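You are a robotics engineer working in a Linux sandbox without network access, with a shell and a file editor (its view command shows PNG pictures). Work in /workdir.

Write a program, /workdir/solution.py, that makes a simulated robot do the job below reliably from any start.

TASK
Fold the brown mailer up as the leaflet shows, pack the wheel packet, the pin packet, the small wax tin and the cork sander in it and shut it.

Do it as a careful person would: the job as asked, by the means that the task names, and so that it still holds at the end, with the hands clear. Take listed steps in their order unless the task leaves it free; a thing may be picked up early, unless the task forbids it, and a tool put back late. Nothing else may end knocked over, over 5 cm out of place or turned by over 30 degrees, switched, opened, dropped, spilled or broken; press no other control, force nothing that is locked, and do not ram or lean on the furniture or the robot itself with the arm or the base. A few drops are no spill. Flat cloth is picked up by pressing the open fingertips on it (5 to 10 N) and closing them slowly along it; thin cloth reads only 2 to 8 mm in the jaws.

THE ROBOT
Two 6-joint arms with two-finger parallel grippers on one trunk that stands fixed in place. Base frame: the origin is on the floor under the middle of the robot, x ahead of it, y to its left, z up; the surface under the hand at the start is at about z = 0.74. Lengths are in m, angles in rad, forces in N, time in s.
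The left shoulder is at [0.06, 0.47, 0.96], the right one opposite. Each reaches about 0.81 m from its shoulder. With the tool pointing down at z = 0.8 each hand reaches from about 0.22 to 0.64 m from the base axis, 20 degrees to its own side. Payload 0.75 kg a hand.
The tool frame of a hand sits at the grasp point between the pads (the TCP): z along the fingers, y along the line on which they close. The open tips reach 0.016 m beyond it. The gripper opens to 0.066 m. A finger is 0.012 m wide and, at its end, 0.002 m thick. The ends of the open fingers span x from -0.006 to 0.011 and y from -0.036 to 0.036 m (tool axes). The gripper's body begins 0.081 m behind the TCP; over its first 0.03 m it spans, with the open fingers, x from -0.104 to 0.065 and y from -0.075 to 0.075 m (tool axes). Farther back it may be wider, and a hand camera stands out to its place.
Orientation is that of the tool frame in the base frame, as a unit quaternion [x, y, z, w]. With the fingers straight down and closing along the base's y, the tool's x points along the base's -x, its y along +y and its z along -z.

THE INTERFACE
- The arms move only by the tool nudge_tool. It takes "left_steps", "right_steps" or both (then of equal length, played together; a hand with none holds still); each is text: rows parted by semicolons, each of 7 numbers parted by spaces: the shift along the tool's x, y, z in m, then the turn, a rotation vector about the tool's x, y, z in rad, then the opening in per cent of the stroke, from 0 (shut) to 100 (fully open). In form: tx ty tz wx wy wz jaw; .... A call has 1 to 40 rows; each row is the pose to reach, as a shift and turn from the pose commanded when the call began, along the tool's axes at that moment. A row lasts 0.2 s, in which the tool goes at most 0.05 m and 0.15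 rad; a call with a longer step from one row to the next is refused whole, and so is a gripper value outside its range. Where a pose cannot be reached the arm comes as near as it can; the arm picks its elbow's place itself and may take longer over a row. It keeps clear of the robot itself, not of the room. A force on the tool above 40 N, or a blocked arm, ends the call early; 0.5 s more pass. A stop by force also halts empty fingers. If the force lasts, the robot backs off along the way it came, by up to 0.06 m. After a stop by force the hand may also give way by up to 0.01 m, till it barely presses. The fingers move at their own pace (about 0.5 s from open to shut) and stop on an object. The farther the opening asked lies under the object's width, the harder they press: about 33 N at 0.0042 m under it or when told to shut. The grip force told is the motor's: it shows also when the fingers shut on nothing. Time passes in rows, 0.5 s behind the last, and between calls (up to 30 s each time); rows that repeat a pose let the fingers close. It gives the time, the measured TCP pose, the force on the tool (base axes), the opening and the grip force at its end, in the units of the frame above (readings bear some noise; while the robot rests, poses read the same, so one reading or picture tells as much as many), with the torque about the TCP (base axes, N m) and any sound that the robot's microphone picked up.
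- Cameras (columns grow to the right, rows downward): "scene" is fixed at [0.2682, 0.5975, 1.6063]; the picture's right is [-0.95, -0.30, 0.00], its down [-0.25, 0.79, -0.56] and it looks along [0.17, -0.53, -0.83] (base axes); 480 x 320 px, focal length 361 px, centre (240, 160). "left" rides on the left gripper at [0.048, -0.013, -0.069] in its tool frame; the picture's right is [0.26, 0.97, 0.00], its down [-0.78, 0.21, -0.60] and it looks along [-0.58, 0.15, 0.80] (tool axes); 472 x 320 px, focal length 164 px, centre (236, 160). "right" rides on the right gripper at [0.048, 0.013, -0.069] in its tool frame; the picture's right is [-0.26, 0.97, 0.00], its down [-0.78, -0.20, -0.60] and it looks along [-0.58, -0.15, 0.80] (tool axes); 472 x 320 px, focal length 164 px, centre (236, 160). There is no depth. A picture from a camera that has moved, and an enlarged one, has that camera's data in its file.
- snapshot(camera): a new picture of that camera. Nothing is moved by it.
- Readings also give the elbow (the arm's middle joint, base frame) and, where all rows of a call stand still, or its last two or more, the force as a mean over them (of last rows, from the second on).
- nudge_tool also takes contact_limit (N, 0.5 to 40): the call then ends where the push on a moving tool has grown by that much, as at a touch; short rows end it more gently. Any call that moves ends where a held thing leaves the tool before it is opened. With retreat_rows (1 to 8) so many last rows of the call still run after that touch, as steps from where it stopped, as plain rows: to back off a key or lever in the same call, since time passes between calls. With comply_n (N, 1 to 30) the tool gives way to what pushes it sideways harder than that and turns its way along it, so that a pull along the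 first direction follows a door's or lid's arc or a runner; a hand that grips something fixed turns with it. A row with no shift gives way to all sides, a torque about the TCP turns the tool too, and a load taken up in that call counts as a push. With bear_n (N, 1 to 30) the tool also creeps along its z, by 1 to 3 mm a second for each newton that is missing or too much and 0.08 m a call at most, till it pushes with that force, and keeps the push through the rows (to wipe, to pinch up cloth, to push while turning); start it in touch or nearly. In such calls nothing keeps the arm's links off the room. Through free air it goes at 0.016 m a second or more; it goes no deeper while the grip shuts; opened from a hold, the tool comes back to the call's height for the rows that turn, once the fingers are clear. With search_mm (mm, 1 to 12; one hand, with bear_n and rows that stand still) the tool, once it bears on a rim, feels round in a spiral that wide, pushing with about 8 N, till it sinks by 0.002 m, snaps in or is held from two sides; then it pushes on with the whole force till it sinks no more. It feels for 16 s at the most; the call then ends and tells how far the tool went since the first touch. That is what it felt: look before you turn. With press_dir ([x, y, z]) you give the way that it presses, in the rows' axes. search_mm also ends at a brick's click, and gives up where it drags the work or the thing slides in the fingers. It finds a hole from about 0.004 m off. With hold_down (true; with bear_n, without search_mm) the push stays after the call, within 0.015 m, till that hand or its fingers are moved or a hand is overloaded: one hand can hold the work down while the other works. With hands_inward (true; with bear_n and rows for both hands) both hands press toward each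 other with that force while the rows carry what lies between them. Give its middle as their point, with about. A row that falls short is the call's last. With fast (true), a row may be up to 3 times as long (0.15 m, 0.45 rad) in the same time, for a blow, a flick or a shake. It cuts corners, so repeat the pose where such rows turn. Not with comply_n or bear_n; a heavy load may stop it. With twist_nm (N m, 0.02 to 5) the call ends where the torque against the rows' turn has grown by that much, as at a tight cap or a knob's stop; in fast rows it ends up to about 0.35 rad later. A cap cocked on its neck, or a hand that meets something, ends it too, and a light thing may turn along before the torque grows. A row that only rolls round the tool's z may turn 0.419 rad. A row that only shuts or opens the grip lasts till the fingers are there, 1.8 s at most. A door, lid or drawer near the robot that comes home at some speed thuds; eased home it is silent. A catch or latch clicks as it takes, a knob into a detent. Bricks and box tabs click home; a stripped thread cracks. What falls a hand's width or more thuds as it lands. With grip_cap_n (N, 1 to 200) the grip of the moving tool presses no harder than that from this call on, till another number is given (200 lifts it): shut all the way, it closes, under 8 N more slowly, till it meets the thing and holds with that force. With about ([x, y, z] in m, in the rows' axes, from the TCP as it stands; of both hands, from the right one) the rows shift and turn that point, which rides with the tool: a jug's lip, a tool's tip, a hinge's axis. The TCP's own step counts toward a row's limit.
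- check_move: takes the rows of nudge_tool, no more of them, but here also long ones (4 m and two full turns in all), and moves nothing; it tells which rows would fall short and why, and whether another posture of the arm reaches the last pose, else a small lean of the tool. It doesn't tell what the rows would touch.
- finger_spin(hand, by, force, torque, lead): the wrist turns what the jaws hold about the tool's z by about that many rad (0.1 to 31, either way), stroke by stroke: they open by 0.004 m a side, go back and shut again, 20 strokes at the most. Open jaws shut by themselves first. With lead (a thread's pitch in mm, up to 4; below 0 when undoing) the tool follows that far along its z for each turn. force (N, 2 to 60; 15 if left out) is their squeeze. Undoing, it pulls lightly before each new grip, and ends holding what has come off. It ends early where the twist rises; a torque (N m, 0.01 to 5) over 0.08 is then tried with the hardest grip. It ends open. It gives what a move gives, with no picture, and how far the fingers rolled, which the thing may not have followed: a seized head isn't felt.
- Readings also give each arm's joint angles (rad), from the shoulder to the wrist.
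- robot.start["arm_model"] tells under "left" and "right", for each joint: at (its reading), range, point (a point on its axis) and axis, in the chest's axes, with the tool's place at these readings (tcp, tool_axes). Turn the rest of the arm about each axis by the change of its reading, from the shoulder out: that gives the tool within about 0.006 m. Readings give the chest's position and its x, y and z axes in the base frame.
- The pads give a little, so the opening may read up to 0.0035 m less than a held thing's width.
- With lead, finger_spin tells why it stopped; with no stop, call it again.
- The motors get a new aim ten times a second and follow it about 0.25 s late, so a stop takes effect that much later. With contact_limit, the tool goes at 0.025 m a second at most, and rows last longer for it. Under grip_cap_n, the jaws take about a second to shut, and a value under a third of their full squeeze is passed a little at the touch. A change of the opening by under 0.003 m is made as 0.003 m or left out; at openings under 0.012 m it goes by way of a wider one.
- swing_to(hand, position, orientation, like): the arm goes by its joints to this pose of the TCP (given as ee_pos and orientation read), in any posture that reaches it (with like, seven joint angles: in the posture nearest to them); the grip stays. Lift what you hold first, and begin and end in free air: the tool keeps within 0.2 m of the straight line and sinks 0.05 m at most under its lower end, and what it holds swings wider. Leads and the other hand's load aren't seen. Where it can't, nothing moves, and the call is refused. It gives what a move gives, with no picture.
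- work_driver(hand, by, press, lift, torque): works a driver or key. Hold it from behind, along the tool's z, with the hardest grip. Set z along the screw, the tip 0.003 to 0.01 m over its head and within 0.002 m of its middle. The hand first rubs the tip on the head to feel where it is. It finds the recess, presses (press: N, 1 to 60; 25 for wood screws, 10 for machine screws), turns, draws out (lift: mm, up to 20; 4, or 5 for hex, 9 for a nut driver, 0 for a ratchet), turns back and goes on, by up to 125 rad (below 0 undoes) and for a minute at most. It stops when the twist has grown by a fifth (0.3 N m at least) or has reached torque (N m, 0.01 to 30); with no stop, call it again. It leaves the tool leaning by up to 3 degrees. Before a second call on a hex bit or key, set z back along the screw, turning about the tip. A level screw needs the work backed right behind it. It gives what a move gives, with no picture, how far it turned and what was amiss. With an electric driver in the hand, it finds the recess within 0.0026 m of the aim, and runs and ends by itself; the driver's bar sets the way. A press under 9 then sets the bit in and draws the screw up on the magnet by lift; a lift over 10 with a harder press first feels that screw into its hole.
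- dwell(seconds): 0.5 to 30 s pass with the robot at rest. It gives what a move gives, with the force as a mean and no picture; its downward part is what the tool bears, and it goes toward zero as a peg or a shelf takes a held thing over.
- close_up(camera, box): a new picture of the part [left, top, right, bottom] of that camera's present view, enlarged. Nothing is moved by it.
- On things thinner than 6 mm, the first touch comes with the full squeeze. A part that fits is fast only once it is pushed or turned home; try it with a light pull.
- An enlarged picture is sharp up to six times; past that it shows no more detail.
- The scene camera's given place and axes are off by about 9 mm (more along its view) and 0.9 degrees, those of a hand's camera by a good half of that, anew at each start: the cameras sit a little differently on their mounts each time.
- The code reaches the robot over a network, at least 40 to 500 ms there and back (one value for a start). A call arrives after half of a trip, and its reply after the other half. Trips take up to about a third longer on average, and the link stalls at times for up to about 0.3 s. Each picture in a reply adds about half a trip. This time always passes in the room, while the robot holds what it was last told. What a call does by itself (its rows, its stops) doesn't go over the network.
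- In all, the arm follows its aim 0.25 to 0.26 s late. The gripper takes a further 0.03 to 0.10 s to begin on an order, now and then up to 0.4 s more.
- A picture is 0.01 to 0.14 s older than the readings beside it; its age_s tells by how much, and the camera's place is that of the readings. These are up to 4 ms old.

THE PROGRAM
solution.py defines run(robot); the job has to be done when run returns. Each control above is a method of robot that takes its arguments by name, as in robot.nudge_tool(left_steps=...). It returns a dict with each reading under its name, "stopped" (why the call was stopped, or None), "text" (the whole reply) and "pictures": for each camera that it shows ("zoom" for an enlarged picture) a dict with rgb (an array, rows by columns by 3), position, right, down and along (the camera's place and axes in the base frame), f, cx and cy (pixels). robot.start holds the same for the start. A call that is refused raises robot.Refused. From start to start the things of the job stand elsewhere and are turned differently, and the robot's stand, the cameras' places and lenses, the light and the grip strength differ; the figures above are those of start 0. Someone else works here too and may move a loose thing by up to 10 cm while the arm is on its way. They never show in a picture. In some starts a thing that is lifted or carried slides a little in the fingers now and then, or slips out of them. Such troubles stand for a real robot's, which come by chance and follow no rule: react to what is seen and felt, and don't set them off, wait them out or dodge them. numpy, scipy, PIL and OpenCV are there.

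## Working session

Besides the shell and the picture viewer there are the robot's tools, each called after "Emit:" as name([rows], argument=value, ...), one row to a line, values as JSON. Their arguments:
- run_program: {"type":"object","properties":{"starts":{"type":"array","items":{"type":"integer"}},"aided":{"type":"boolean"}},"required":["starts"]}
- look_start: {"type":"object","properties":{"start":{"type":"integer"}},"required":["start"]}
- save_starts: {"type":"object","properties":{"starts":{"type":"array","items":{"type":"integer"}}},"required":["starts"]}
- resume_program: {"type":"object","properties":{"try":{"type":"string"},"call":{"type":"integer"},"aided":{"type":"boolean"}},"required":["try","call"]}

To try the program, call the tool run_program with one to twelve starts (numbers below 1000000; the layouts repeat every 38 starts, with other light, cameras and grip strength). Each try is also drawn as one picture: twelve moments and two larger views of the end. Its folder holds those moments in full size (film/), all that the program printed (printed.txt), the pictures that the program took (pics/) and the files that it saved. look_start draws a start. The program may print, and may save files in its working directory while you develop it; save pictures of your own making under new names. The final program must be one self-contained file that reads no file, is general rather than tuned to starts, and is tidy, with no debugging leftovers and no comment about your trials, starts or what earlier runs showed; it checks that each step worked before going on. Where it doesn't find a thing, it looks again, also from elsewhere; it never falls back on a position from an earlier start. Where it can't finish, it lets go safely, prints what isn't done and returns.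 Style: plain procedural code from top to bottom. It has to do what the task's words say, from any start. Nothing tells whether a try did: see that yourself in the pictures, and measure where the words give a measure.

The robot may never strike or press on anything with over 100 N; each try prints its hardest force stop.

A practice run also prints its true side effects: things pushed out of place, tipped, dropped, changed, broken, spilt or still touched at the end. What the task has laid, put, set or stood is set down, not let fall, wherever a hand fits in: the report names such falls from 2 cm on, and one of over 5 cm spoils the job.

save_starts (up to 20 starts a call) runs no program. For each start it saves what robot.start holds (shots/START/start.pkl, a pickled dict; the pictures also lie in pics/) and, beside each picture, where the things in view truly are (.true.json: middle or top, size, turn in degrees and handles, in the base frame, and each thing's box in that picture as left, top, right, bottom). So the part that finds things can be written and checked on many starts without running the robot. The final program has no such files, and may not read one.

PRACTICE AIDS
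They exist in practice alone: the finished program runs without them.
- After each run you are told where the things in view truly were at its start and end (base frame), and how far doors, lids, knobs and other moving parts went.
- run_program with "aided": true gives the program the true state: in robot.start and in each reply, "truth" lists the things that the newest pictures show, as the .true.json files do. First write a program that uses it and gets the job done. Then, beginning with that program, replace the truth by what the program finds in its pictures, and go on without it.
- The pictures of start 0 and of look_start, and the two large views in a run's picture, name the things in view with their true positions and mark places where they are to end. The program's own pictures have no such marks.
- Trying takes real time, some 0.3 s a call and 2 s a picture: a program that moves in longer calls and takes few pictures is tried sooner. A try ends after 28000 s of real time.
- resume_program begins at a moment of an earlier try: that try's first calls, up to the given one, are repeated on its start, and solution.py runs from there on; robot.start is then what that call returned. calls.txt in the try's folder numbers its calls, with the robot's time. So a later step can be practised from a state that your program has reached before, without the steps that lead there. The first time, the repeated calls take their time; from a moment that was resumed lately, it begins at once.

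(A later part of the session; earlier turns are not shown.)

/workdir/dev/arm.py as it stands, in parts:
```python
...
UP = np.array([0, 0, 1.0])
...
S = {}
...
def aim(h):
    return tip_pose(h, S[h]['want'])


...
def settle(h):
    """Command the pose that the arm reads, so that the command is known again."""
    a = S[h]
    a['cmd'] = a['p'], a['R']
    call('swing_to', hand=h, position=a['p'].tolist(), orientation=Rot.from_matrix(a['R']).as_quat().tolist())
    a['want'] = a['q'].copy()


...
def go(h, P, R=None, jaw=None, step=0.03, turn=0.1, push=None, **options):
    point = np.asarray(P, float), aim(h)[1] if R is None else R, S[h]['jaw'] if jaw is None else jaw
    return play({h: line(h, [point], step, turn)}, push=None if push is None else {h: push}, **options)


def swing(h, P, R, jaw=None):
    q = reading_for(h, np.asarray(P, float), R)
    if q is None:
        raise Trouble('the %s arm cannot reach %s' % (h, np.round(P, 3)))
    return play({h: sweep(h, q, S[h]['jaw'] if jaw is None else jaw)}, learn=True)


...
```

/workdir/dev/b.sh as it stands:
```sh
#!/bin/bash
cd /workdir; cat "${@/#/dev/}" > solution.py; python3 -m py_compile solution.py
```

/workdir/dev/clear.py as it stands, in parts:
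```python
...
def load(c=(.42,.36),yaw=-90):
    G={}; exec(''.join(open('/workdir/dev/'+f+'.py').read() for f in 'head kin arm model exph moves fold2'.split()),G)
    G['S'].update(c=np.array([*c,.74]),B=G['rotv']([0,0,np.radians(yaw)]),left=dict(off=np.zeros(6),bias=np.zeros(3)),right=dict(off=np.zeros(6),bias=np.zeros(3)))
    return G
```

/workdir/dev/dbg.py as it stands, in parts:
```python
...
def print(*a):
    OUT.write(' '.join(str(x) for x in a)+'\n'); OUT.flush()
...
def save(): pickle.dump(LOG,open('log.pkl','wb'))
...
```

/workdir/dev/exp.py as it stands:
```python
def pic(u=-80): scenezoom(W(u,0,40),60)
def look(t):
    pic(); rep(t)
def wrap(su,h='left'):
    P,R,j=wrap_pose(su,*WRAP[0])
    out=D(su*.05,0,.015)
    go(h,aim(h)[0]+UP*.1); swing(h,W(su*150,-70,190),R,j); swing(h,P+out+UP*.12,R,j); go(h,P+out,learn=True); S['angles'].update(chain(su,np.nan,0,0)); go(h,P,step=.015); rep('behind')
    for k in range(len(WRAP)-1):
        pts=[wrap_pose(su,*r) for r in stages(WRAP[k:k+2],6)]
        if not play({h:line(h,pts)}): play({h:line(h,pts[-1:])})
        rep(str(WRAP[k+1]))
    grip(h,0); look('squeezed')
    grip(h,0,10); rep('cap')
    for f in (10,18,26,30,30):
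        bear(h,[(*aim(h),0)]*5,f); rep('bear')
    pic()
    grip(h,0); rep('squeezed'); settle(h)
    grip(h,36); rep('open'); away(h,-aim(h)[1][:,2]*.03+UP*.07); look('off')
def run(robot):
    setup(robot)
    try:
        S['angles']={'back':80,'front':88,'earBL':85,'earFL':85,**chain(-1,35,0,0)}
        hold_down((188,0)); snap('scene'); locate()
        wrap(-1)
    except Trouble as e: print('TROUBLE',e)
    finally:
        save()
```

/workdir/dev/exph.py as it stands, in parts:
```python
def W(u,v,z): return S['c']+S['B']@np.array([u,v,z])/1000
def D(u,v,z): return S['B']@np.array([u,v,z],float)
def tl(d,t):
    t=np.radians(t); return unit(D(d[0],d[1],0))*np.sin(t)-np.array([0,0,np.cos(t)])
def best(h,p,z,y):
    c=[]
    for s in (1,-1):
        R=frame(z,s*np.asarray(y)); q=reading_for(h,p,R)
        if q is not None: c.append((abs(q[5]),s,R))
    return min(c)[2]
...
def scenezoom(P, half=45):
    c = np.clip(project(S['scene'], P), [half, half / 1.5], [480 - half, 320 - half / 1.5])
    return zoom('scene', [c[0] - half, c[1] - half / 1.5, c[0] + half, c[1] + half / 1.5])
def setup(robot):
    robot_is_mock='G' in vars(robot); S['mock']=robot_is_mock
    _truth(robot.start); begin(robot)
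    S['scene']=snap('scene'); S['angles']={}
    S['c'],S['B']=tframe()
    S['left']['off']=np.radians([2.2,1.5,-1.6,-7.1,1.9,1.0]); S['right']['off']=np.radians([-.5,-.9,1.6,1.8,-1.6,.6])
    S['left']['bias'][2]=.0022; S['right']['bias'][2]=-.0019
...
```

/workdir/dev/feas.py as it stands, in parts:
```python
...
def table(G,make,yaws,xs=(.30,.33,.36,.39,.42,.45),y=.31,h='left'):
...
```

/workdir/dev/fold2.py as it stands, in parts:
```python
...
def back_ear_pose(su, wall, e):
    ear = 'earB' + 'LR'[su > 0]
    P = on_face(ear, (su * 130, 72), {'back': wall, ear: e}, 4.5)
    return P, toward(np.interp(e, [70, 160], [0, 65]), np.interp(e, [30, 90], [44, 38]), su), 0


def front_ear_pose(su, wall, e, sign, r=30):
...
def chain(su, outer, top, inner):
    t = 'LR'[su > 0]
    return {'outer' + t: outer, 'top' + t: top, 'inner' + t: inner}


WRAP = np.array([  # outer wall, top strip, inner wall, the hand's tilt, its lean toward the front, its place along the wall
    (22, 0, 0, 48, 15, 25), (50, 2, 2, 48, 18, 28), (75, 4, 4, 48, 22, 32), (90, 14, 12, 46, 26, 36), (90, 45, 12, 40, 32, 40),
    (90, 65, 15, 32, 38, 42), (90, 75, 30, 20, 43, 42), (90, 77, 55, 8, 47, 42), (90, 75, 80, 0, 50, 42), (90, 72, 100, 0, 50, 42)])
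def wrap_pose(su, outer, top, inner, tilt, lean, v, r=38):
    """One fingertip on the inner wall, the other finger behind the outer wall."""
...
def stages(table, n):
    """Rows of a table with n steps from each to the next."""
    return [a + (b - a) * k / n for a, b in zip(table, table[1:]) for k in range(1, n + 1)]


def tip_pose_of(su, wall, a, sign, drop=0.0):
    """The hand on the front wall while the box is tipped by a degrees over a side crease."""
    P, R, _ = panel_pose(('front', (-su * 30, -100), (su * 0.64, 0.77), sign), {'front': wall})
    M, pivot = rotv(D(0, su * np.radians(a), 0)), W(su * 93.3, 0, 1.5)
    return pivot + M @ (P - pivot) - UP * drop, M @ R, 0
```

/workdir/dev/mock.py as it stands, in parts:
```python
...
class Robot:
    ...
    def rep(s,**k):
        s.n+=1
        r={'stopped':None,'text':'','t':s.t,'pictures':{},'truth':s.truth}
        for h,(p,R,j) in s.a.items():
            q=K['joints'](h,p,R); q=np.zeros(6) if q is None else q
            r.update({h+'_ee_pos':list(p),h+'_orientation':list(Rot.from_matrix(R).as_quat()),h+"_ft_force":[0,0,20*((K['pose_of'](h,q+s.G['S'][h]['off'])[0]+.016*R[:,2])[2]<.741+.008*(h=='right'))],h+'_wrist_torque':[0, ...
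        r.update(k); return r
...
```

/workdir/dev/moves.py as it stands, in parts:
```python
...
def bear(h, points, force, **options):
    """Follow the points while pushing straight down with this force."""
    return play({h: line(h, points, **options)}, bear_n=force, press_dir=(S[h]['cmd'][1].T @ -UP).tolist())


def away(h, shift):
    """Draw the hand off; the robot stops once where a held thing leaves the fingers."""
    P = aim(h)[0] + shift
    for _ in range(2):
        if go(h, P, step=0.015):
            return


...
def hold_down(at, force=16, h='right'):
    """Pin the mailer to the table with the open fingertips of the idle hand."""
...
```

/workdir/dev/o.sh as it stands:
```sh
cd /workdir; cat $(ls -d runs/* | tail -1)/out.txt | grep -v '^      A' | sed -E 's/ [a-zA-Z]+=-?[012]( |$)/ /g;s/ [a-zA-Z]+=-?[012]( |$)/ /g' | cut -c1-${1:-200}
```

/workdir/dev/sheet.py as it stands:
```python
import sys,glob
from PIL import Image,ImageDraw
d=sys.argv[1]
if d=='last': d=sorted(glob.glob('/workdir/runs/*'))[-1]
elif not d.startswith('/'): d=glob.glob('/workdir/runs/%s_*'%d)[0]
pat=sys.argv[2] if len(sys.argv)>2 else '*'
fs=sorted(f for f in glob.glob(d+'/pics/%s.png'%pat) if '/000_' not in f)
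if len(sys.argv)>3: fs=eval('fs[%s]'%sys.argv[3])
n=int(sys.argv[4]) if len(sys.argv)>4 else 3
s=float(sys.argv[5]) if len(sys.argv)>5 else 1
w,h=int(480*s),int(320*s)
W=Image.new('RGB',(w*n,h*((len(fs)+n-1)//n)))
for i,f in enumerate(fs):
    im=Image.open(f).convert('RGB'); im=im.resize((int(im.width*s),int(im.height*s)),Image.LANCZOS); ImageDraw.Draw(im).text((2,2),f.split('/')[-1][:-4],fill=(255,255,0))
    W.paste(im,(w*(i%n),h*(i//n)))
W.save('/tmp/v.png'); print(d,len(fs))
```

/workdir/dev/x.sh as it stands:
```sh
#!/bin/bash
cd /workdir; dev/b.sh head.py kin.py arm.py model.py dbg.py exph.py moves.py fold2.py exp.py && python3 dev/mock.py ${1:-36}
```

Emit:
resume_program(try="048_start36", call=246, aided=true)

```text
start 36: the program ran to its end; ended at 458 s after 18 calls; force stops 0; side effects: none; picture: runs/051_start36/film.png
truly, at the start (base frame, m): brown mailer middle [0.33, 0.13, 0.741], turned -84.0 degrees; wheel packet middle [0.423, -0.206, 0.765], turned -6.0 degrees; brown mailer inside top [0.334, 0.13, 0.743], turned -84.0 degrees; pin packet middle [0.421, -0.278, 0.765], turned 7.0 degrees; small wax tin middle [0.329, -0.206, 0.765], turned -90.0 degrees; cork sander middle [0.329, -0.278, 0.765], turned -12.0 degrees; goods board middle [0.375, -0.24, 0.748], turned -90.0 degrees; brown mailer right outer wall middle [0.343, 0.008, 0.741], turned to -0.0 degrees (shut 90.0, open 0.0); brown mailer right back ear middle [0.426, 0.024, 0.741], turned to 0.0 degrees (shut 90.0, open 0.0); brown mailer back wall middle [0.416, 0.139, 0.741], turned to -0.0 degrees (shut 90.0, open 0.0); brown mailer right wall top middle [0.346, -0.024, 0.741], turned to 0.0 degrees (shut 90.0, open 0.0); brown mailer right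 front ear middle [0.258, 0.007, 0.741], turned to -0.0 degrees (shut 90.0, open 0.0); brown mailer front wall middle [0.246, 0.121, 0.741], turned to 0.0 degrees (shut 90.0, open 0.0); brown mailer right inner wall middle [0.35, -0.056, 0.741], turned to 0.0 degrees (shut 90.0, open 0.0); brown mailer right lid wing middle [0.51, 0.045, 0.741], turned to 0.0 degrees (shut 90.0, open 0.0); brown mailer lid middle [0.499, 0.147, 0.741], turned to -0.0 degrees (shut 90.0, open 0.0)
truly, at the end (base frame, m): brown mailer middle [0.411, 0.306, 0.741], turned -122.0 degrees; wheel packet middle [0.423, -0.206, 0.765], turned -6.0 degrees; brown mailer inside top [0.415, 0.304, 0.743], turned -122.0 degrees; pin packet middle [0.421, -0.278, 0.765], turned 7.0 degrees; small wax tin middle [0.329, -0.206, 0.765], turned -90.0 degrees; cork sander middle [0.329, -0.278, 0.765], turned -12.0 degrees; brown mailer right front ear middle [0.295, 0.245, 0.769], turned to -20.8 degrees (shut 90.0, open 0.0); brown mailer front wall middle [0.363, 0.337, 0.77], turned to 88.9 degrees (shut 90.0, open 0.0); brown mailer right outer wall middle [0.346, 0.203, 0.742], turned to 0.8 degrees (shut 90.0, open 0.0); brown mailer right wall top middle [0.329, 0.175, 0.742], turned to -0.0 degrees (shut 90.0, open 0.0); brown mailer right lid wing middle [0.421, 0.179, 0.854], turned to 0.9 degrees (shut 90.0, open 0.0); brown mailer right inner wall middle [0.312, 0.148, 0.743], turned to 0.1 degrees (shut 90.0, open 0.0); brown mailer right back ear middle [0.406, 0.175, 0.768], turned to -9.7 degrees (shut 90.0, open 0.0); brown mailer back wall middle [0.464, 0.274, 0.77], turned to 79.7 degrees (shut 90.0, open 0.0); brown mailer lid middle [0.476, 0.266, 0.853], turned to 0.8 degrees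 (shut 90.0, open 0.0); brown mailer left front ear middle [0.432, 0.401, 0.77], turned to 86.4 degrees (shut 90.0, open 0.0)
truly, parts that move: brown mailer right outer wall turns from 90 (shut) to 0 (open) degrees: -0 at the start, -0 to 1.5 on the way, 0.8 at the end; brown mailer right back ear turns from 90 (shut) to 0 (open) degrees: 0 at the start, -9.7 to 0 on the way, -9.7 at the end; brown mailer back wall turns from 90 (shut) to 0 (open) degrees: -0 at the start, -0 to 84.6 on the way, 79.7 at the end; brown mailer right wall top turns from 90 (shut) to 0 (open) degrees: 0 at the start, -0.3 to 0 on the way, -0 at the end; brown mailer right front ear turns from 90 (shut) to 0 (open) degrees: -0 at the start, -20.9 to -0 on the way, -20.8 at the end; brown mailer front wall turns from 90 (shut) to 0 (open) degrees: 0 at the start, 0 to 91.2 on the way, 88.9 at the end; brown mailer right inner wall turns from 90 (shut) to 0 (open) degrees: 0 at the start, 0 to 0.3 on the way, 0.1 at the end; brown mailer right lid wing turns from 90 (shut) to 0 (open) degrees: 0 at the start, 0 to 0.9 on the way, 0.9 at the end
```

```bash
cd /workdir; dev/o.sh 260; python3 dev/sheet.py last '*zoom*' -3: 3 1.0
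```

```text
move cut short: out of reach, approached as far as the arm can: row 4 (row 4: the arm would meet the other arm; short by 0.008 m and 0.0 rad)
move cut short: out of reach, approached as far as the arm can: row 1 (row 1: the arm would meet the other arm; short by 0.007 m and 0.017 rad)
move cut short: out of reach, approached as far as the arm can: row 1 (row 1: the arm would meet the other arm; short by 0.019 m and 0.017 rad)
move cut short: out of reach, approached as far as the arm can: row 1 (row 1: the arm would meet the other arm; short by 0.02 m and 0.017 rad)
move cut short: out of reach, approached as far as the arm can: row 1 (row 1: the arm would meet the other arm; short by 0.02 m and 0.017 rad)
move cut short: out of reach, approached as far as the arm can: row 1 (row 1: the arm would meet the other arm; short by 0.02 m and 0.017 rad)
move cut short: out of reach, approached as far as the arm can: row 1 (row 1: the arm would meet the other arm; short by 0.02 m and 0.017 rad)
move cut short: out of reach, approached as far as the arm can: row 1 (row 1: the arm would meet the other arm; short by 0.02 m and 0.017 rad)
move cut short: out of reach, approached as far as the arm can: row 1 (row 1: the arm would meet the other arm; short by 0.021 m and 0.017 rad)
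move cut short: out of reach, approached as far as the arm can: row 1 (row 1: the arm would meet the other arm; short by 0.02 m and 0.017 rad)
move cut short: out of reach, approached as far as the arm can: row 1 (row 1: the arm would meet the other arm; short by 0.021 m and 0.017 rad)
move cut short: out of reach, approached as far as the arm can: row 1 (row 1: the arm would meet the other arm; short by 0.022 m and 0.017 rad)
move cut short: out of reach, approached as far as the arm can: row 1 (row 1: the arm would meet the other arm; short by 0.021 m and 0.017 rad)
TROUBLE the right hand felt nothing where the mailer should lie
/workdir/runs/051_start36 1
```

View /tmp/v.png

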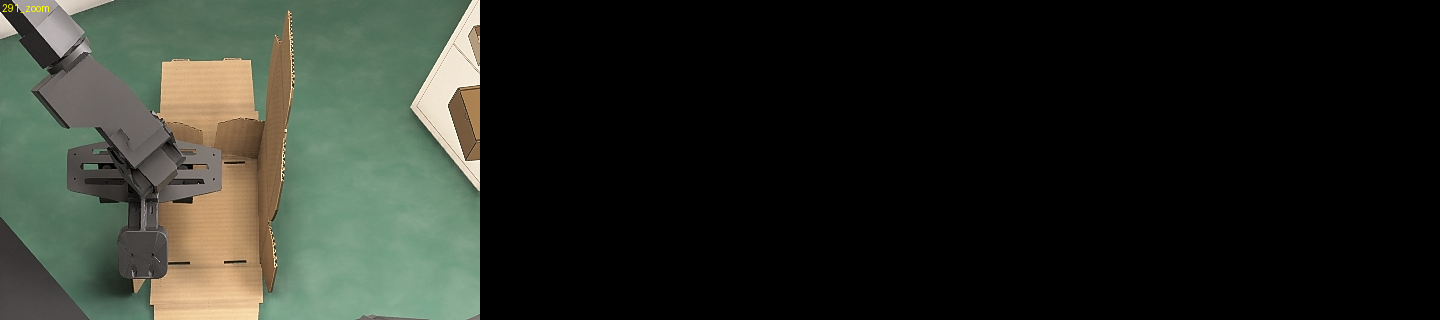

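```bash
cd /workdir; python3 - <<'E'
s=open('dev/exp.py').read()
s=s.replace("go(h,aim(h)[0]+UP*.1); swing(h,W(su*150,-70,190),R,j); ","")
s=s.replace("        hold_down((188,0))","        h='left'; go(h,aim(h)[0]+UP*.1); swing(h,W(-150,-70,190),wrap_pose(-1,*WRAP[0])[1])\n        hold_down((188,0))")
open('dev/exp.py','w').write(s)
E
BOX=.413,.309,-122 N=1 dev/x.sh; grep TROUBLE /tmp/mock/out.txt
```

```text
call 26 left wrap f-/earBL=1 f-/earFL=4 [0.48 0.39 0.78] [0.  0.5 2.3 2.3 0.5 0.6]
ok 36 43 calls 63 s
```

Emit:
resume_program(try="048_start36", call=246, aided=true)

```text
start 36: the program ran to its end; ended at 514 s after 46 calls; force stops 2, the hardest at 40 N; side effects: none; picture: runs/052_start36/film.png
truly, at the start (base frame, m): brown mailer middle [0.33, 0.13, 0.741], turned -84.0 degrees; wheel packet middle [0.423, -0.206, 0.765], turned -6.0 degrees; brown mailer inside top [0.334, 0.13, 0.743], turned -84.0 degrees; pin packet middle [0.421, -0.278, 0.765], turned 7.0 degrees; small wax tin middle [0.329, -0.206, 0.765], turned -90.0 degrees; cork sander middle [0.329, -0.278, 0.765], turned -12.0 degrees; goods board middle [0.375, -0.24, 0.748], turned -90.0 degrees; brown mailer right outer wall middle [0.343, 0.008, 0.741], turned to -0.0 degrees (shut 90.0, open 0.0); brown mailer right back ear middle [0.426, 0.024, 0.741], turned to 0.0 degrees (shut 90.0, open 0.0); brown mailer back wall middle [0.416, 0.139, 0.741], turned to -0.0 degrees (shut 90.0, open 0.0); brown mailer right wall top middle [0.346, -0.024, 0.741], turned to 0.0 degrees (shut 90.0, open 0.0); brown mailer right front ear middle [0.258, 0.007, 0.741], turned to -0.0 degrees (shut 90.0, open 0.0); brown mailer front wall middle [0.246, 0.121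, 0.741], turned to 0.0 degrees (shut 90.0, open 0.0); brown mailer right inner wall middle [0.35, -0.056, 0.741], turned to 0.0 degrees (shut 90.0, open 0.0); brown mailer right lid wing middle [0.51, 0.045, 0.741], turned to 0.0 degrees (shut 90.0, open 0.0); brown mailer lid middle [0.499, 0.147, 0.741], turned to -0.0 degrees (shut 90.0, open 0.0)
truly, at the end (base frame, m): brown mailer middle [0.426, 0.307, 0.741], turned -125.0 degrees; wheel packet middle [0.423, -0.206, 0.765], turned -6.0 degrees; brown mailer inside top [0.429, 0.305, 0.743], turned -125.0 degrees; pin packet middle [0.421, -0.278, 0.765], turned 7.0 degrees; small wax tin middle [0.329, -0.206, 0.765], turned -90.0 degrees; cork sander middle [0.329, -0.278, 0.765], turned -12.0 degrees; brown mailer right inner wall middle [0.32, 0.153, 0.742], turned to 0.4 degrees (shut 90.0, open 0.0); brown mailer right wall top middle [0.338, 0.18, 0.742], turned to -0.4 degrees (shut 90.0, open 0.0); brown mailer left wall top middle [0.477, 0.381, 0.801], turned to 73.3 degrees (shut 90.0, open 0.0); brown mailer left lid wing middle [0.542, 0.353, 0.855], turned to 1.4 degrees (shut 90.0, open 0.0); brown mailer right outer wall middle [0.356, 0.206, 0.742], turned to 0.1 degrees (shut 90.0, open 0.0); brown mailer left inner wall middle [0.475, 0.378, 0.773], turned to 105.7 degrees (shut 90.0, open 0.0); brown mailer left outer wall middle [0.479, 0.384, 0.771], turned to 89.8 degrees (shut 90.0, open 0.0); brown mailer left back ear middle [0.506, 0.361, 0.772], turned to 89.5 degrees (shut 90.0, open 0.0); brown mailer left front ear middle [0.451, 0.399, 0.769], turned to 89.5 degrees (shut 90.0, open 0.0); brown mailer right back ear middle [0.414, 0.176, 0.768], turned to -9.6 degrees (shut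 90.0, open 0.0)
truly, parts that move: brown mailer right outer wall turns from 90 (shut) to 0 (open) degrees: -0 at the start, -0 to 2.6 on the way, 0.1 at the end; brown mailer right back ear turns from 90 (shut) to 0 (open) degrees: 0 at the start, -9.7 to 0 on the way, -9.6 at the end; brown mailer back wall turns from 90 (shut) to 0 (open) degrees: -0 at the start, -0 to 82.9 on the way, 82.9 at the end; brown mailer right wall top turns from 90 (shut) to 0 (open) degrees: 0 at the start, -0.4 to 0 on the way, -0.4 at the end; brown mailer right front ear turns from 90 (shut) to 0 (open) degrees: -0 at the start, -20.8 to -0 on the way, -20.8 at the end; brown mailer front wall turns from 90 (shut) to 0 (open) degrees: 0 at the start, 0 to 88.9 on the way, 88.8 at the end; brown mailer right inner wall turns from 90 (shut) to 0 (open) degrees: 0 at the start, 0 to 0.4 on the way, 0.4 at the end; brown mailer right lid wing turns from 90 (shut) to 0 (open) degrees: 0 at the start, 0 to 0.9 on the way, 0.9 at the end
```

```bash
cd /workdir; dev/o.sh 260; python3 dev/sheet.py last '*zoom*' -3: 3 1.0
```

```text
#16 held r [182.5  -0.6   6.8] F [ 4.  1. 14.] g65.7 | box [-4. -0.  2.] -122.0 0 earBR=-10 earFL=86 earFR=-21 wingR=1
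#20 behind l [-193.5   24.8   35.3] F [-6.  6. -3.] g11.5 | box [0. 0. 2.] -122.0 0 earBL=82 earBR=-10 earFL=86 earFR=-21 outerL=34 
#21 [50  2  2 48 18 28] l [-163.8   28.6   77.5] F [-7.  5. -3.] g11.5 | box [0. 0. 4.] -122.0 1 earBL=82 earBR=-10 earFR=-21 outerL=53 topL=3 
#22 [75  4  4 48 22 32] l [-122.3   32.    97.4] F [-5.  4. -2.] g11.3 | box [-1.  1.  5.] -122.0 2 earBL=86 earBR=-10 earFL=88 innerL=3 outerL=76 topL=4 
#23 [90 14 12 46 26 36] l [-93.8  36.1  89.2] F [-6.  1.  0.] g38.5 | box [-1.  1.  6.] -122.0 3 earBL=90 earBR=-10 earFL=90 innerL=12 outerL=90 outerR=3 topL=14 
#24 [90 45 12 40 32 40] l [-84.7  40.4  69.3] F [-6.  3. -2.] g60.1 | box [-1.  1.  1.] -122.0 0 earBL=92 earBR=-10 earFL=90 innerL=12 outerL=90 topL=44 
#25 [90 65 15 32 38 42] l [-78.5  42.4  56.1] F [-4.  2. -1.] g63.3 | box [-1.  1.  1.] -122.0 0 back=80 earBL=94 earFL=90 innerL=14 outerL=90 topL=65 
#26 [90 75 30 20 43 42] l [-76.5  44.3  47.2] F [-4.  3. -1.] g55.6 | box [-1.  1.  1.] -122.0 0 back=81 earBL=95 earFL=90 innerL=26 outerL=90 topL=75 
#27 [90 77 55  8 47 42] l [-79.2  44.9  39.4] F [-3.  1.  4.] g38.6 | box [-1.  1.  1.] -122.0 0 back=82 earBL=95 earFL=90 innerL=52 outerL=90 topL=76 
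move cut short: stopped in row 6 (left hand): the held thing left the tool; the commanded pose is now the measured one
#29 [90 75 80  0 50 42] l [-84.6  43.8  32.6] F [-3.  3.  1.] g26.2 | box [-1.  1.  1.] -122.0 0 back=82 earBL=93 earFL=90 innerL=77 outerL=90 topL=76 
move cut short: stopped in row 6 (left hand): the held thing left the tool; the commanded pose is now the measured one
#31 [ 90  72 100   0  50  42] l [-91.2  46.5  33.2] F [-2.  2.  2.] g14.8 | box [-2.  3.  2.] -123.0 0 back=82 earBL=89 earFL=89 innerL=94 outerL=89 topL=76 
#34 squeezed l [-93.4  45.1  33.2] F [-4. -0.  2.] g8.5 | box [-1.  2.  2.] -123.0 0 back=83 earBL=90 earFL=90 innerL=111 outerL=90 topL=69 
#35 cap l [-93.5  45.1  33.2] F [-4.  1.  2.] g8.8 | box [-1.  2.  2.] -123.0 0 back=83 earBL=90 earFL=90 innerL=111 outerL=90 topL=69 
#36 bear l [-93.6  46.3  31. ] F [-3. -6. 13.] g8.8 | box [-1.  2.  1.] -123.0 0 back=83 earBL=90 earFL=90 innerL=111 outerL=90 topL=69 
#37 bear l [-93.7  47.9  25.2] F [-2. -6. 16.] g9.0 | box [-1.  2.  1.] -123.0 0 back=83 earBL=90 earFL=90 innerL=111 outerL=90 topL=69 
#38 bear l [-93.4  52.7  23.1] F [  2. -14.  25.] g9.0 | box [-2.  5.  1.] -123.0 0 back=83 earBL=90 earFL=90 innerL=109 outerL=90 topL=71 
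move cut short: stopped in row 4 (left hand): the force on the tool passed its limit at 40 N (the readings are from after the stop); the commanded pose is now the measured one
#39 bear l [-93.3  53.4  23.6] F [  3. -17.  33.] g9.0 | box [-2.  5.  2.] -124.0 0 back=83 earBL=90 earFL=90 innerL=109 outerL=90 topL=71 
move cut short: stopped in row 5 (left hand): the force on the tool passed its limit at 40 N (the readings are from after the stop); the commanded pose is now the measured one
#40 bear l [-94.2  62.1  28. ] F [  3. -11.  22.] g9.2 | box [-4. 12.  2.] -124.0 1 back=83 earBL=90 earFL=90 innerL=108 outerL=90 topL=72 
#42 squeezed l [-94.2  62.   28.1] F [ 1. -3.  8.] g8.8 | box [-4. 12.  2.] -124.0 1 back=83 earBL=90 earFL=90 innerL=108 outerL=90 topL=72 
#44 open l [-94.2  62.   27.9] F [-0. -1.  7.] g23.8 | box [-3. 13.  1.] -125.0 0 back=83 earBL=90 earFL=90 innerL=106 outerL=90 topL=73 
#46 off l [-94.   36.2 113.3] F [-2.  4. -4.] g23.8 | box [-3. 13.  1.] -125.0 0 earBL=90 earBR=-10 earFL=90 innerL=106 outerL=90 topL=73 
/workdir/runs/052_start36 3
```

View /tmp/v.png

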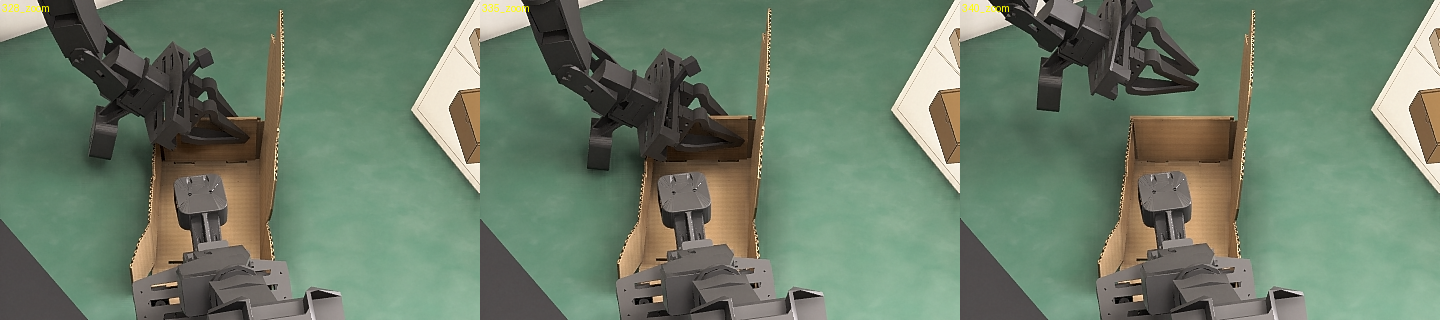

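```bash
cd /workdir
cp dev/exp.py dev/exp_wrap2.py; wc -l runs/052_start36/calls.txt; cat > dev/exp.py <<'E'
def pic(u=-80): scenezoom(W(u,0,40),40)
def look(t):
    pic(); rep(t)
def run(robot):
    setup(robot)
    try:
        S['angles']={'back':83,'front':88,'earBL':90,'earFL':90,**chain(-1,90,73,106)}
        h='left'; su=-1
        P=W(su*89,-28,63); R=best(h,P,tl((0,1),5),D(0,1,0))
        swing(h,P+UP*.08+D(0,-.03,0),R,0); go(h,P+UP*.02,learn=True); go(h,P+UP*.005,step=.005,learn=True); look('above')
        for f in (4,8,12,16,20,25):
            bear(h,[(*aim(h),0)]*6,f); rep('bear %d'%f)
        pic()
        away(h,UP*.06); settle(h); look('off')
    except Trouble as e: print('TROUBLE',e)
    finally:
        save()
E
BOX=.426,.307,-125 N=3 dev/x.sh; grep TROUBLE /tmp/mock/out.txt
```

```text
292 runs/052_start36/calls.txt
ok 36 18 calls 20 s
```

Emit:
resume_program(try="052_start36", call=292, aided=true)

```text
start 36: the program ran to its end; ended at 540 s after 18 calls; force stops 2, the hardest at 40 N; side effects: post box right inner is still touched; picture: runs/053_start36/film.png
truly, at the start (base frame, m): brown mailer middle [0.33, 0.13, 0.741], turned -84.0 degrees; wheel packet middle [0.423, -0.206, 0.765], turned -6.0 degrees; brown mailer inside top [0.334, 0.13, 0.743], turned -84.0 degrees; pin packet middle [0.421, -0.278, 0.765], turned 7.0 degrees; small wax tin middle [0.329, -0.206, 0.765], turned -90.0 degrees; cork sander middle [0.329, -0.278, 0.765], turned -12.0 degrees; goods board middle [0.375, -0.24, 0.748], turned -90.0 degrees; brown mailer right outer wall middle [0.343, 0.008, 0.741], turned to -0.0 degrees (shut 90.0, open 0.0); brown mailer right back ear middle [0.426, 0.024, 0.741], turned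 to 0.0 degrees (shut 90.0, open 0.0); brown mailer back wall middle [0.416, 0.139, 0.741], turned to -0.0 degrees (shut 90.0, open 0.0); brown mailer right wall top middle [0.346, -0.024, 0.741], turned to 0.0 degrees (shut 90.0, open 0.0); brown mailer right front ear middle [0.258, 0.007, 0.741], turned to -0.0 degrees (shut 90.0, open 0.0); brown mailer front wall middle [0.246, 0.121, 0.741], turned to 0.0 degrees (shut 90.0, open 0.0); brown mailer right inner wall middle [0.35, -0.056, 0.741], turned to 0.0 degrees (shut 90.0, open 0.0); brown mailer right lid wing middle [0.51, 0.045, 0.741], turned to 0.0 degrees (shut 90.0, open 0.0); brown mailer lid middle [0.499, 0.147, 0.741], turned to -0.0 degrees (shut 90.0, open 0.0)
truly, at the end (base frame, m): brown mailer middle [0.427, 0.308, 0.742], turned -125.0 degrees; wheel packet middle [0.423, -0.206, 0.765], turned -6.0 degrees; brown mailer inside top [0.431, 0.305, 0.743], turned -125.0 degrees; pin packet middle [0.421, -0.278, 0.765], turned 7.0 degrees; small wax tin middle [0.329, -0.206, 0.765], turned -90.0 degrees; cork sander middle [0.329, -0.278, 0.765], turned -12.0 degrees; brown mailer right inner wall middle [0.321, 0.154, 0.741], turned to 0.1 degrees (shut 90.0, open 0.0); brown mailer right wall top middle [0.339, 0.181, 0.741], turned to -0.1 degrees (shut 90.0, open 0.0); brown mailer left wall top middle [0.479, 0.382, 0.799], turned to 92.9 degrees (shut 90.0, open 0.0); brown mailer left front ear middle [0.453, 0.399, 0.769], turned to 89.5 degrees (shut 90.0, open 0.0); brown mailer right outer wall middle [0.357, 0.207, 0.742], turned to -0.0 degrees (shut 90.0, open 0.0); brown mailer left inner wall middle [0.477, 0.378, 0.771], turned to 86.4 degrees (shut 90.0, open 0.0);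 brown mailer left outer wall middle [0.481, 0.384, 0.771], turned to 89.5 degrees (shut 90.0, open 0.0); brown mailer left lid wing middle [0.535, 0.358, 0.855], turned to 1.3 degrees (shut 90.0, open 0.0); brown mailer left back ear middle [0.506, 0.363, 0.77], turned to 89.5 degrees (shut 90.0, open 0.0); brown mailer right back ear middle [0.413, 0.178, 0.769], turned to -9.6 degrees (shut 90.0, open 0.0)
truly, parts that move: brown mailer right outer wall turns from 90 (shut) to 0 (open) degrees: -0 at the start, -2.7 to 2.6 on the way, -0 at the end; brown mailer right back ear turns from 90 (shut) to 0 (open) degrees: 0 at the start, -9.7 to 0 on the way, -9.6 at the end; brown mailer back wall turns from 90 (shut) to 0 (open) degrees: -0 at the start, -0 to 82.9 on the way, 82.9 at the end; brown mailer right wall top turns from 90 (shut) to 0 (open) degrees: 0 at the start, -0.4 to 0.6 on the way, -0.1 at the end; brown mailer right front ear turns from 90 (shut) to 0 (open) degrees: -0 at the start, -20.8 to -0 on the way, -20.8 at the end; brown mailer front wall turns from 90 (shut) to 0 (open) degrees: 0 at the start, 0 to 88.9 on the way, 88.8 at the end; brown mailer right inner wall turns from 90 (shut) to 0 (open) degrees: 0 at the start, 0 to 1.4 on the way, 0.1 at the end; brown mailer right lid wing turns from 90 (shut) to 0 (open) degrees: 0 at the start, 0 to 0.9 on the way, 0.9 at the end
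```

```bash
cd /workdir; dev/o.sh 260; python3 dev/sheet.py last '*zoom*' -3: 3 1.0
```

```text
#8 above l [-88.4 -26.3  68. ] F [-0.  2.  2.] g0.0 | box [0. 0. 1.] -125.0 0 earBL=90 earBR=-10 earFL=90 innerL=106 outerL=90 topL=73 
#9 bear 4 l [-90.7 -23.6  65.1] F [-1.  3.  1.] g0.0 | box [0. 0. 1.] -125.0 0 earBL=90 earBR=-10 earFL=90 innerL=106 outerL=90 topL=73 
#10 bear 8 l [-91.9 -18.9  60.7] F [ 1. -2.  7.] g0.0 | box [0. 1. 2.] -125.0 0 earBL=89 earBR=-10 earFL=90 innerL=101 outerL=90 topL=78 
   SOUND heard: click, click
#11 bear 12 l [-91.9 -18.8  60.4] F [ 2. -5. 15.] g0.0 | box [0. 1. 2.] -125.0 0 earBL=90 earBR=-10 earFL=90 innerL=99 outerL=90 topL=80 
#12 bear 16 l [-92.4 -18.3  60. ] F [ 3. -6. 18.] g0.0 | box [0. 1. 2.] -125.0 0 earBL=90 earBR=-10 earFL=90 innerL=98 outerL=90 topL=81 
#13 bear 20 l [-92.4 -16.2  59. ] F [ 2. -6. 20.] g0.0 | box [-1.  3.  2.] -125.0 0 earBL=90 earBR=-10 earFL=90 innerL=92 outerL=90 topL=89 
#14 bear 25 l [-93.1 -13.8  58.2] F [ 4. -9. 26.] g0.0 | box [-1.  4.  3.] -126.0 1 earBL=90 earBR=-10 earFL=90 innerL=86 outerL=90 outerR=-3 topL=94 
#18 off l [-86.1 -29.3  83. ] F [-1.  1.  3.] g0.0 | box [-1.  0.  2.] -125.0 0 earBL=90 earBR=-10 earFL=90 earFR=-21 innerL=86 outerL=90 topL=93
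/workdir/runs/053_start36 3
```

View /tmp/v.png

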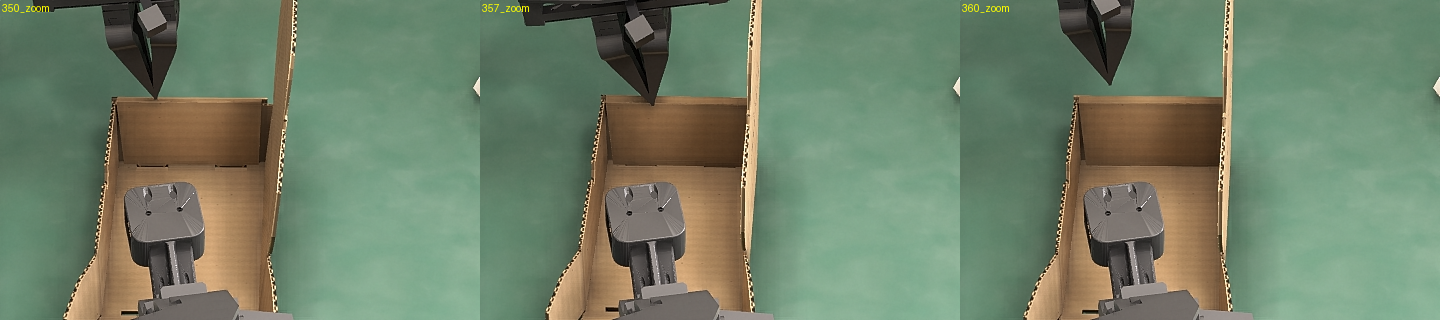

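```bash
cd /workdir
cat dev/exp_ears.py; tail -3 runs/053_start36/calls.txt; cat > /tmp/f.py <<'E'
import sys; sys.path.insert(0,'/workdir/dev')
from feas import *
G=load((.41,.31),-122); globals().update(G)
xs=(.33,.36,.39,.42,.45)
for y in(.24,):
  su=1; yaws=range(45,136,15)
  print('back ear'); table(G,lambda:[back_ear_pose(su,85,e) for e in range(-20,166,10)],yaws,xs,y)
  for s in(1,-1):
    print('front ear',s); table(G,lambda:[front_ear_pose(su,85,e,s) for e in range(-10,166,10)],yaws,xs,y)
    print('tip',s); table(G,lambda:[tip_pose_of(su,85,e,s) for e in range(0,81,10)],yaws,xs,y)
  print('wrap'); table(G,lambda:[wrap_pose(su,*r) for r in stages(WRAP,3)],yaws,xs,y)
E
python3 /tmp/f.py
```

```text
def pic(u=-60): scenezoom(W(u,0,30),50)
def ears(su,back,front):
    h='left'
    P,R,_=back_ear_pose(su,back,-20)
    out=D(su*.05,0,.05)
    swing(h,P+out+UP*.08,R,0); go(h,P+out,learn=True); go(h,P,step=.015,learn=True); rep('behind')
    for a,b in((-20,60),(60,110),(110,140),(140,160)):
        play({h:line(h,[back_ear_pose(su,back,e) for e in np.linspace(a,b,int((b-a)/5)+1)[1:]])}); rep('ear %d'%b)
    pic()
    play({h:line(h,[back_ear_pose(su,back,e) for e in range(150,69,-10)])}); rep('back')
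    away(h,-aim(h)[1][:,2]*.07); rep('off')
    P,R,j=front_ear_pose(su,front,0,-1)
    out=D(0,-.012,0)
    swing(h,P+out+UP*.08,R,j); go(h,P+out,learn=True,step=.015); go(h,P,step=.006); rep('before')
    for a,b in((0,60),(60,110),(110,140),(140,160)):
        play({h:line(h,[front_ear_pose(su,front,e,-1) for e in np.linspace(a,b,int((b-a)/4)+1)[1:]])}); rep('ear %d'%b)
    pic()
    play({h:line(h,[front_ear_pose(su,front,e,-1) for e in range(150,69,-10)])}); rep('back')
    away(h,UP*.08); rep('off'); pic()
def run(robot):
    setup(robot)
    try:
        hold_down((188,0))
        locate()
        ears(-1,78,88)
    finally:
        save()
308 538.4 s nudge_tool
309 539.4 s swing_to
310 539.5 s close_up
back ear
   45  OK       OK       OK       x        1x      
   60  OK       OK       OK       OK       x       
   75  OK       OK       OK       OK       OK      
   90  p        OK       OK       OK       OK      
  105  p        p        p        OK       OK      
  120  reach    2p       p        p        OK      
  135  reach    532p     53p      3p       3p      
front ear 1
   45  5        5        5        5        5       
   60  5        5        5        5        5       
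   75  5        5        5        5        5       
   90  5        5        5        5        5       
  105  OK       OK       OK       OK       OK      
  120  OK       OK       OK       OK       OK      
  135  OK       OK       OK       OK       OK      
tip 1
   45  OK       OK       OK       reach    reach   
   60  OK       OK       OK       OK       x       
   75  OK       OK       OK       OK       1       
   90  OK       OK       OK       1        reach   
  105  OK       OK       OK       1        reach   
  120  OK       OK       1        reach    reach   
  135  5        5        5        reach    reach   
front ear -1
   45  OK       OK       OK       OK       x       
   60  OK       OK       OK       OK       x       
   75  OK       OK       OK       OK       x       
   90  OK       OK       OK       OK       OK      
  105  OK       OK       OK       OK       OK      
  120  OK       OK       OK       OK       OK      
  135  OK       OK       OK       OK       OK      
tip -1
   45  OK       OK       OK       1        reach   
   60  OK       OK       OK       OK       OK      
   75  OK       OK       OK       OK       1       
   90  OK       OK       OK       1        reach   
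  105  OK       OK       1        reach    reach   
  120  OK       OK       1        reach    reach   
  135  OK       OK       1        reach    reach   
wrap
   45  OK       OK       1x       reach    reach   
   60  OK       OK       OK       x        1x      
   75  OK       OK       OK       OK       x       
   90  OK       OK       OK       OK       OK      
  105  OK       OK       OK       OK       OK      
  120  p        OK       OK       OK       OK      
  135  reach    reach    p        OK       OK      
```

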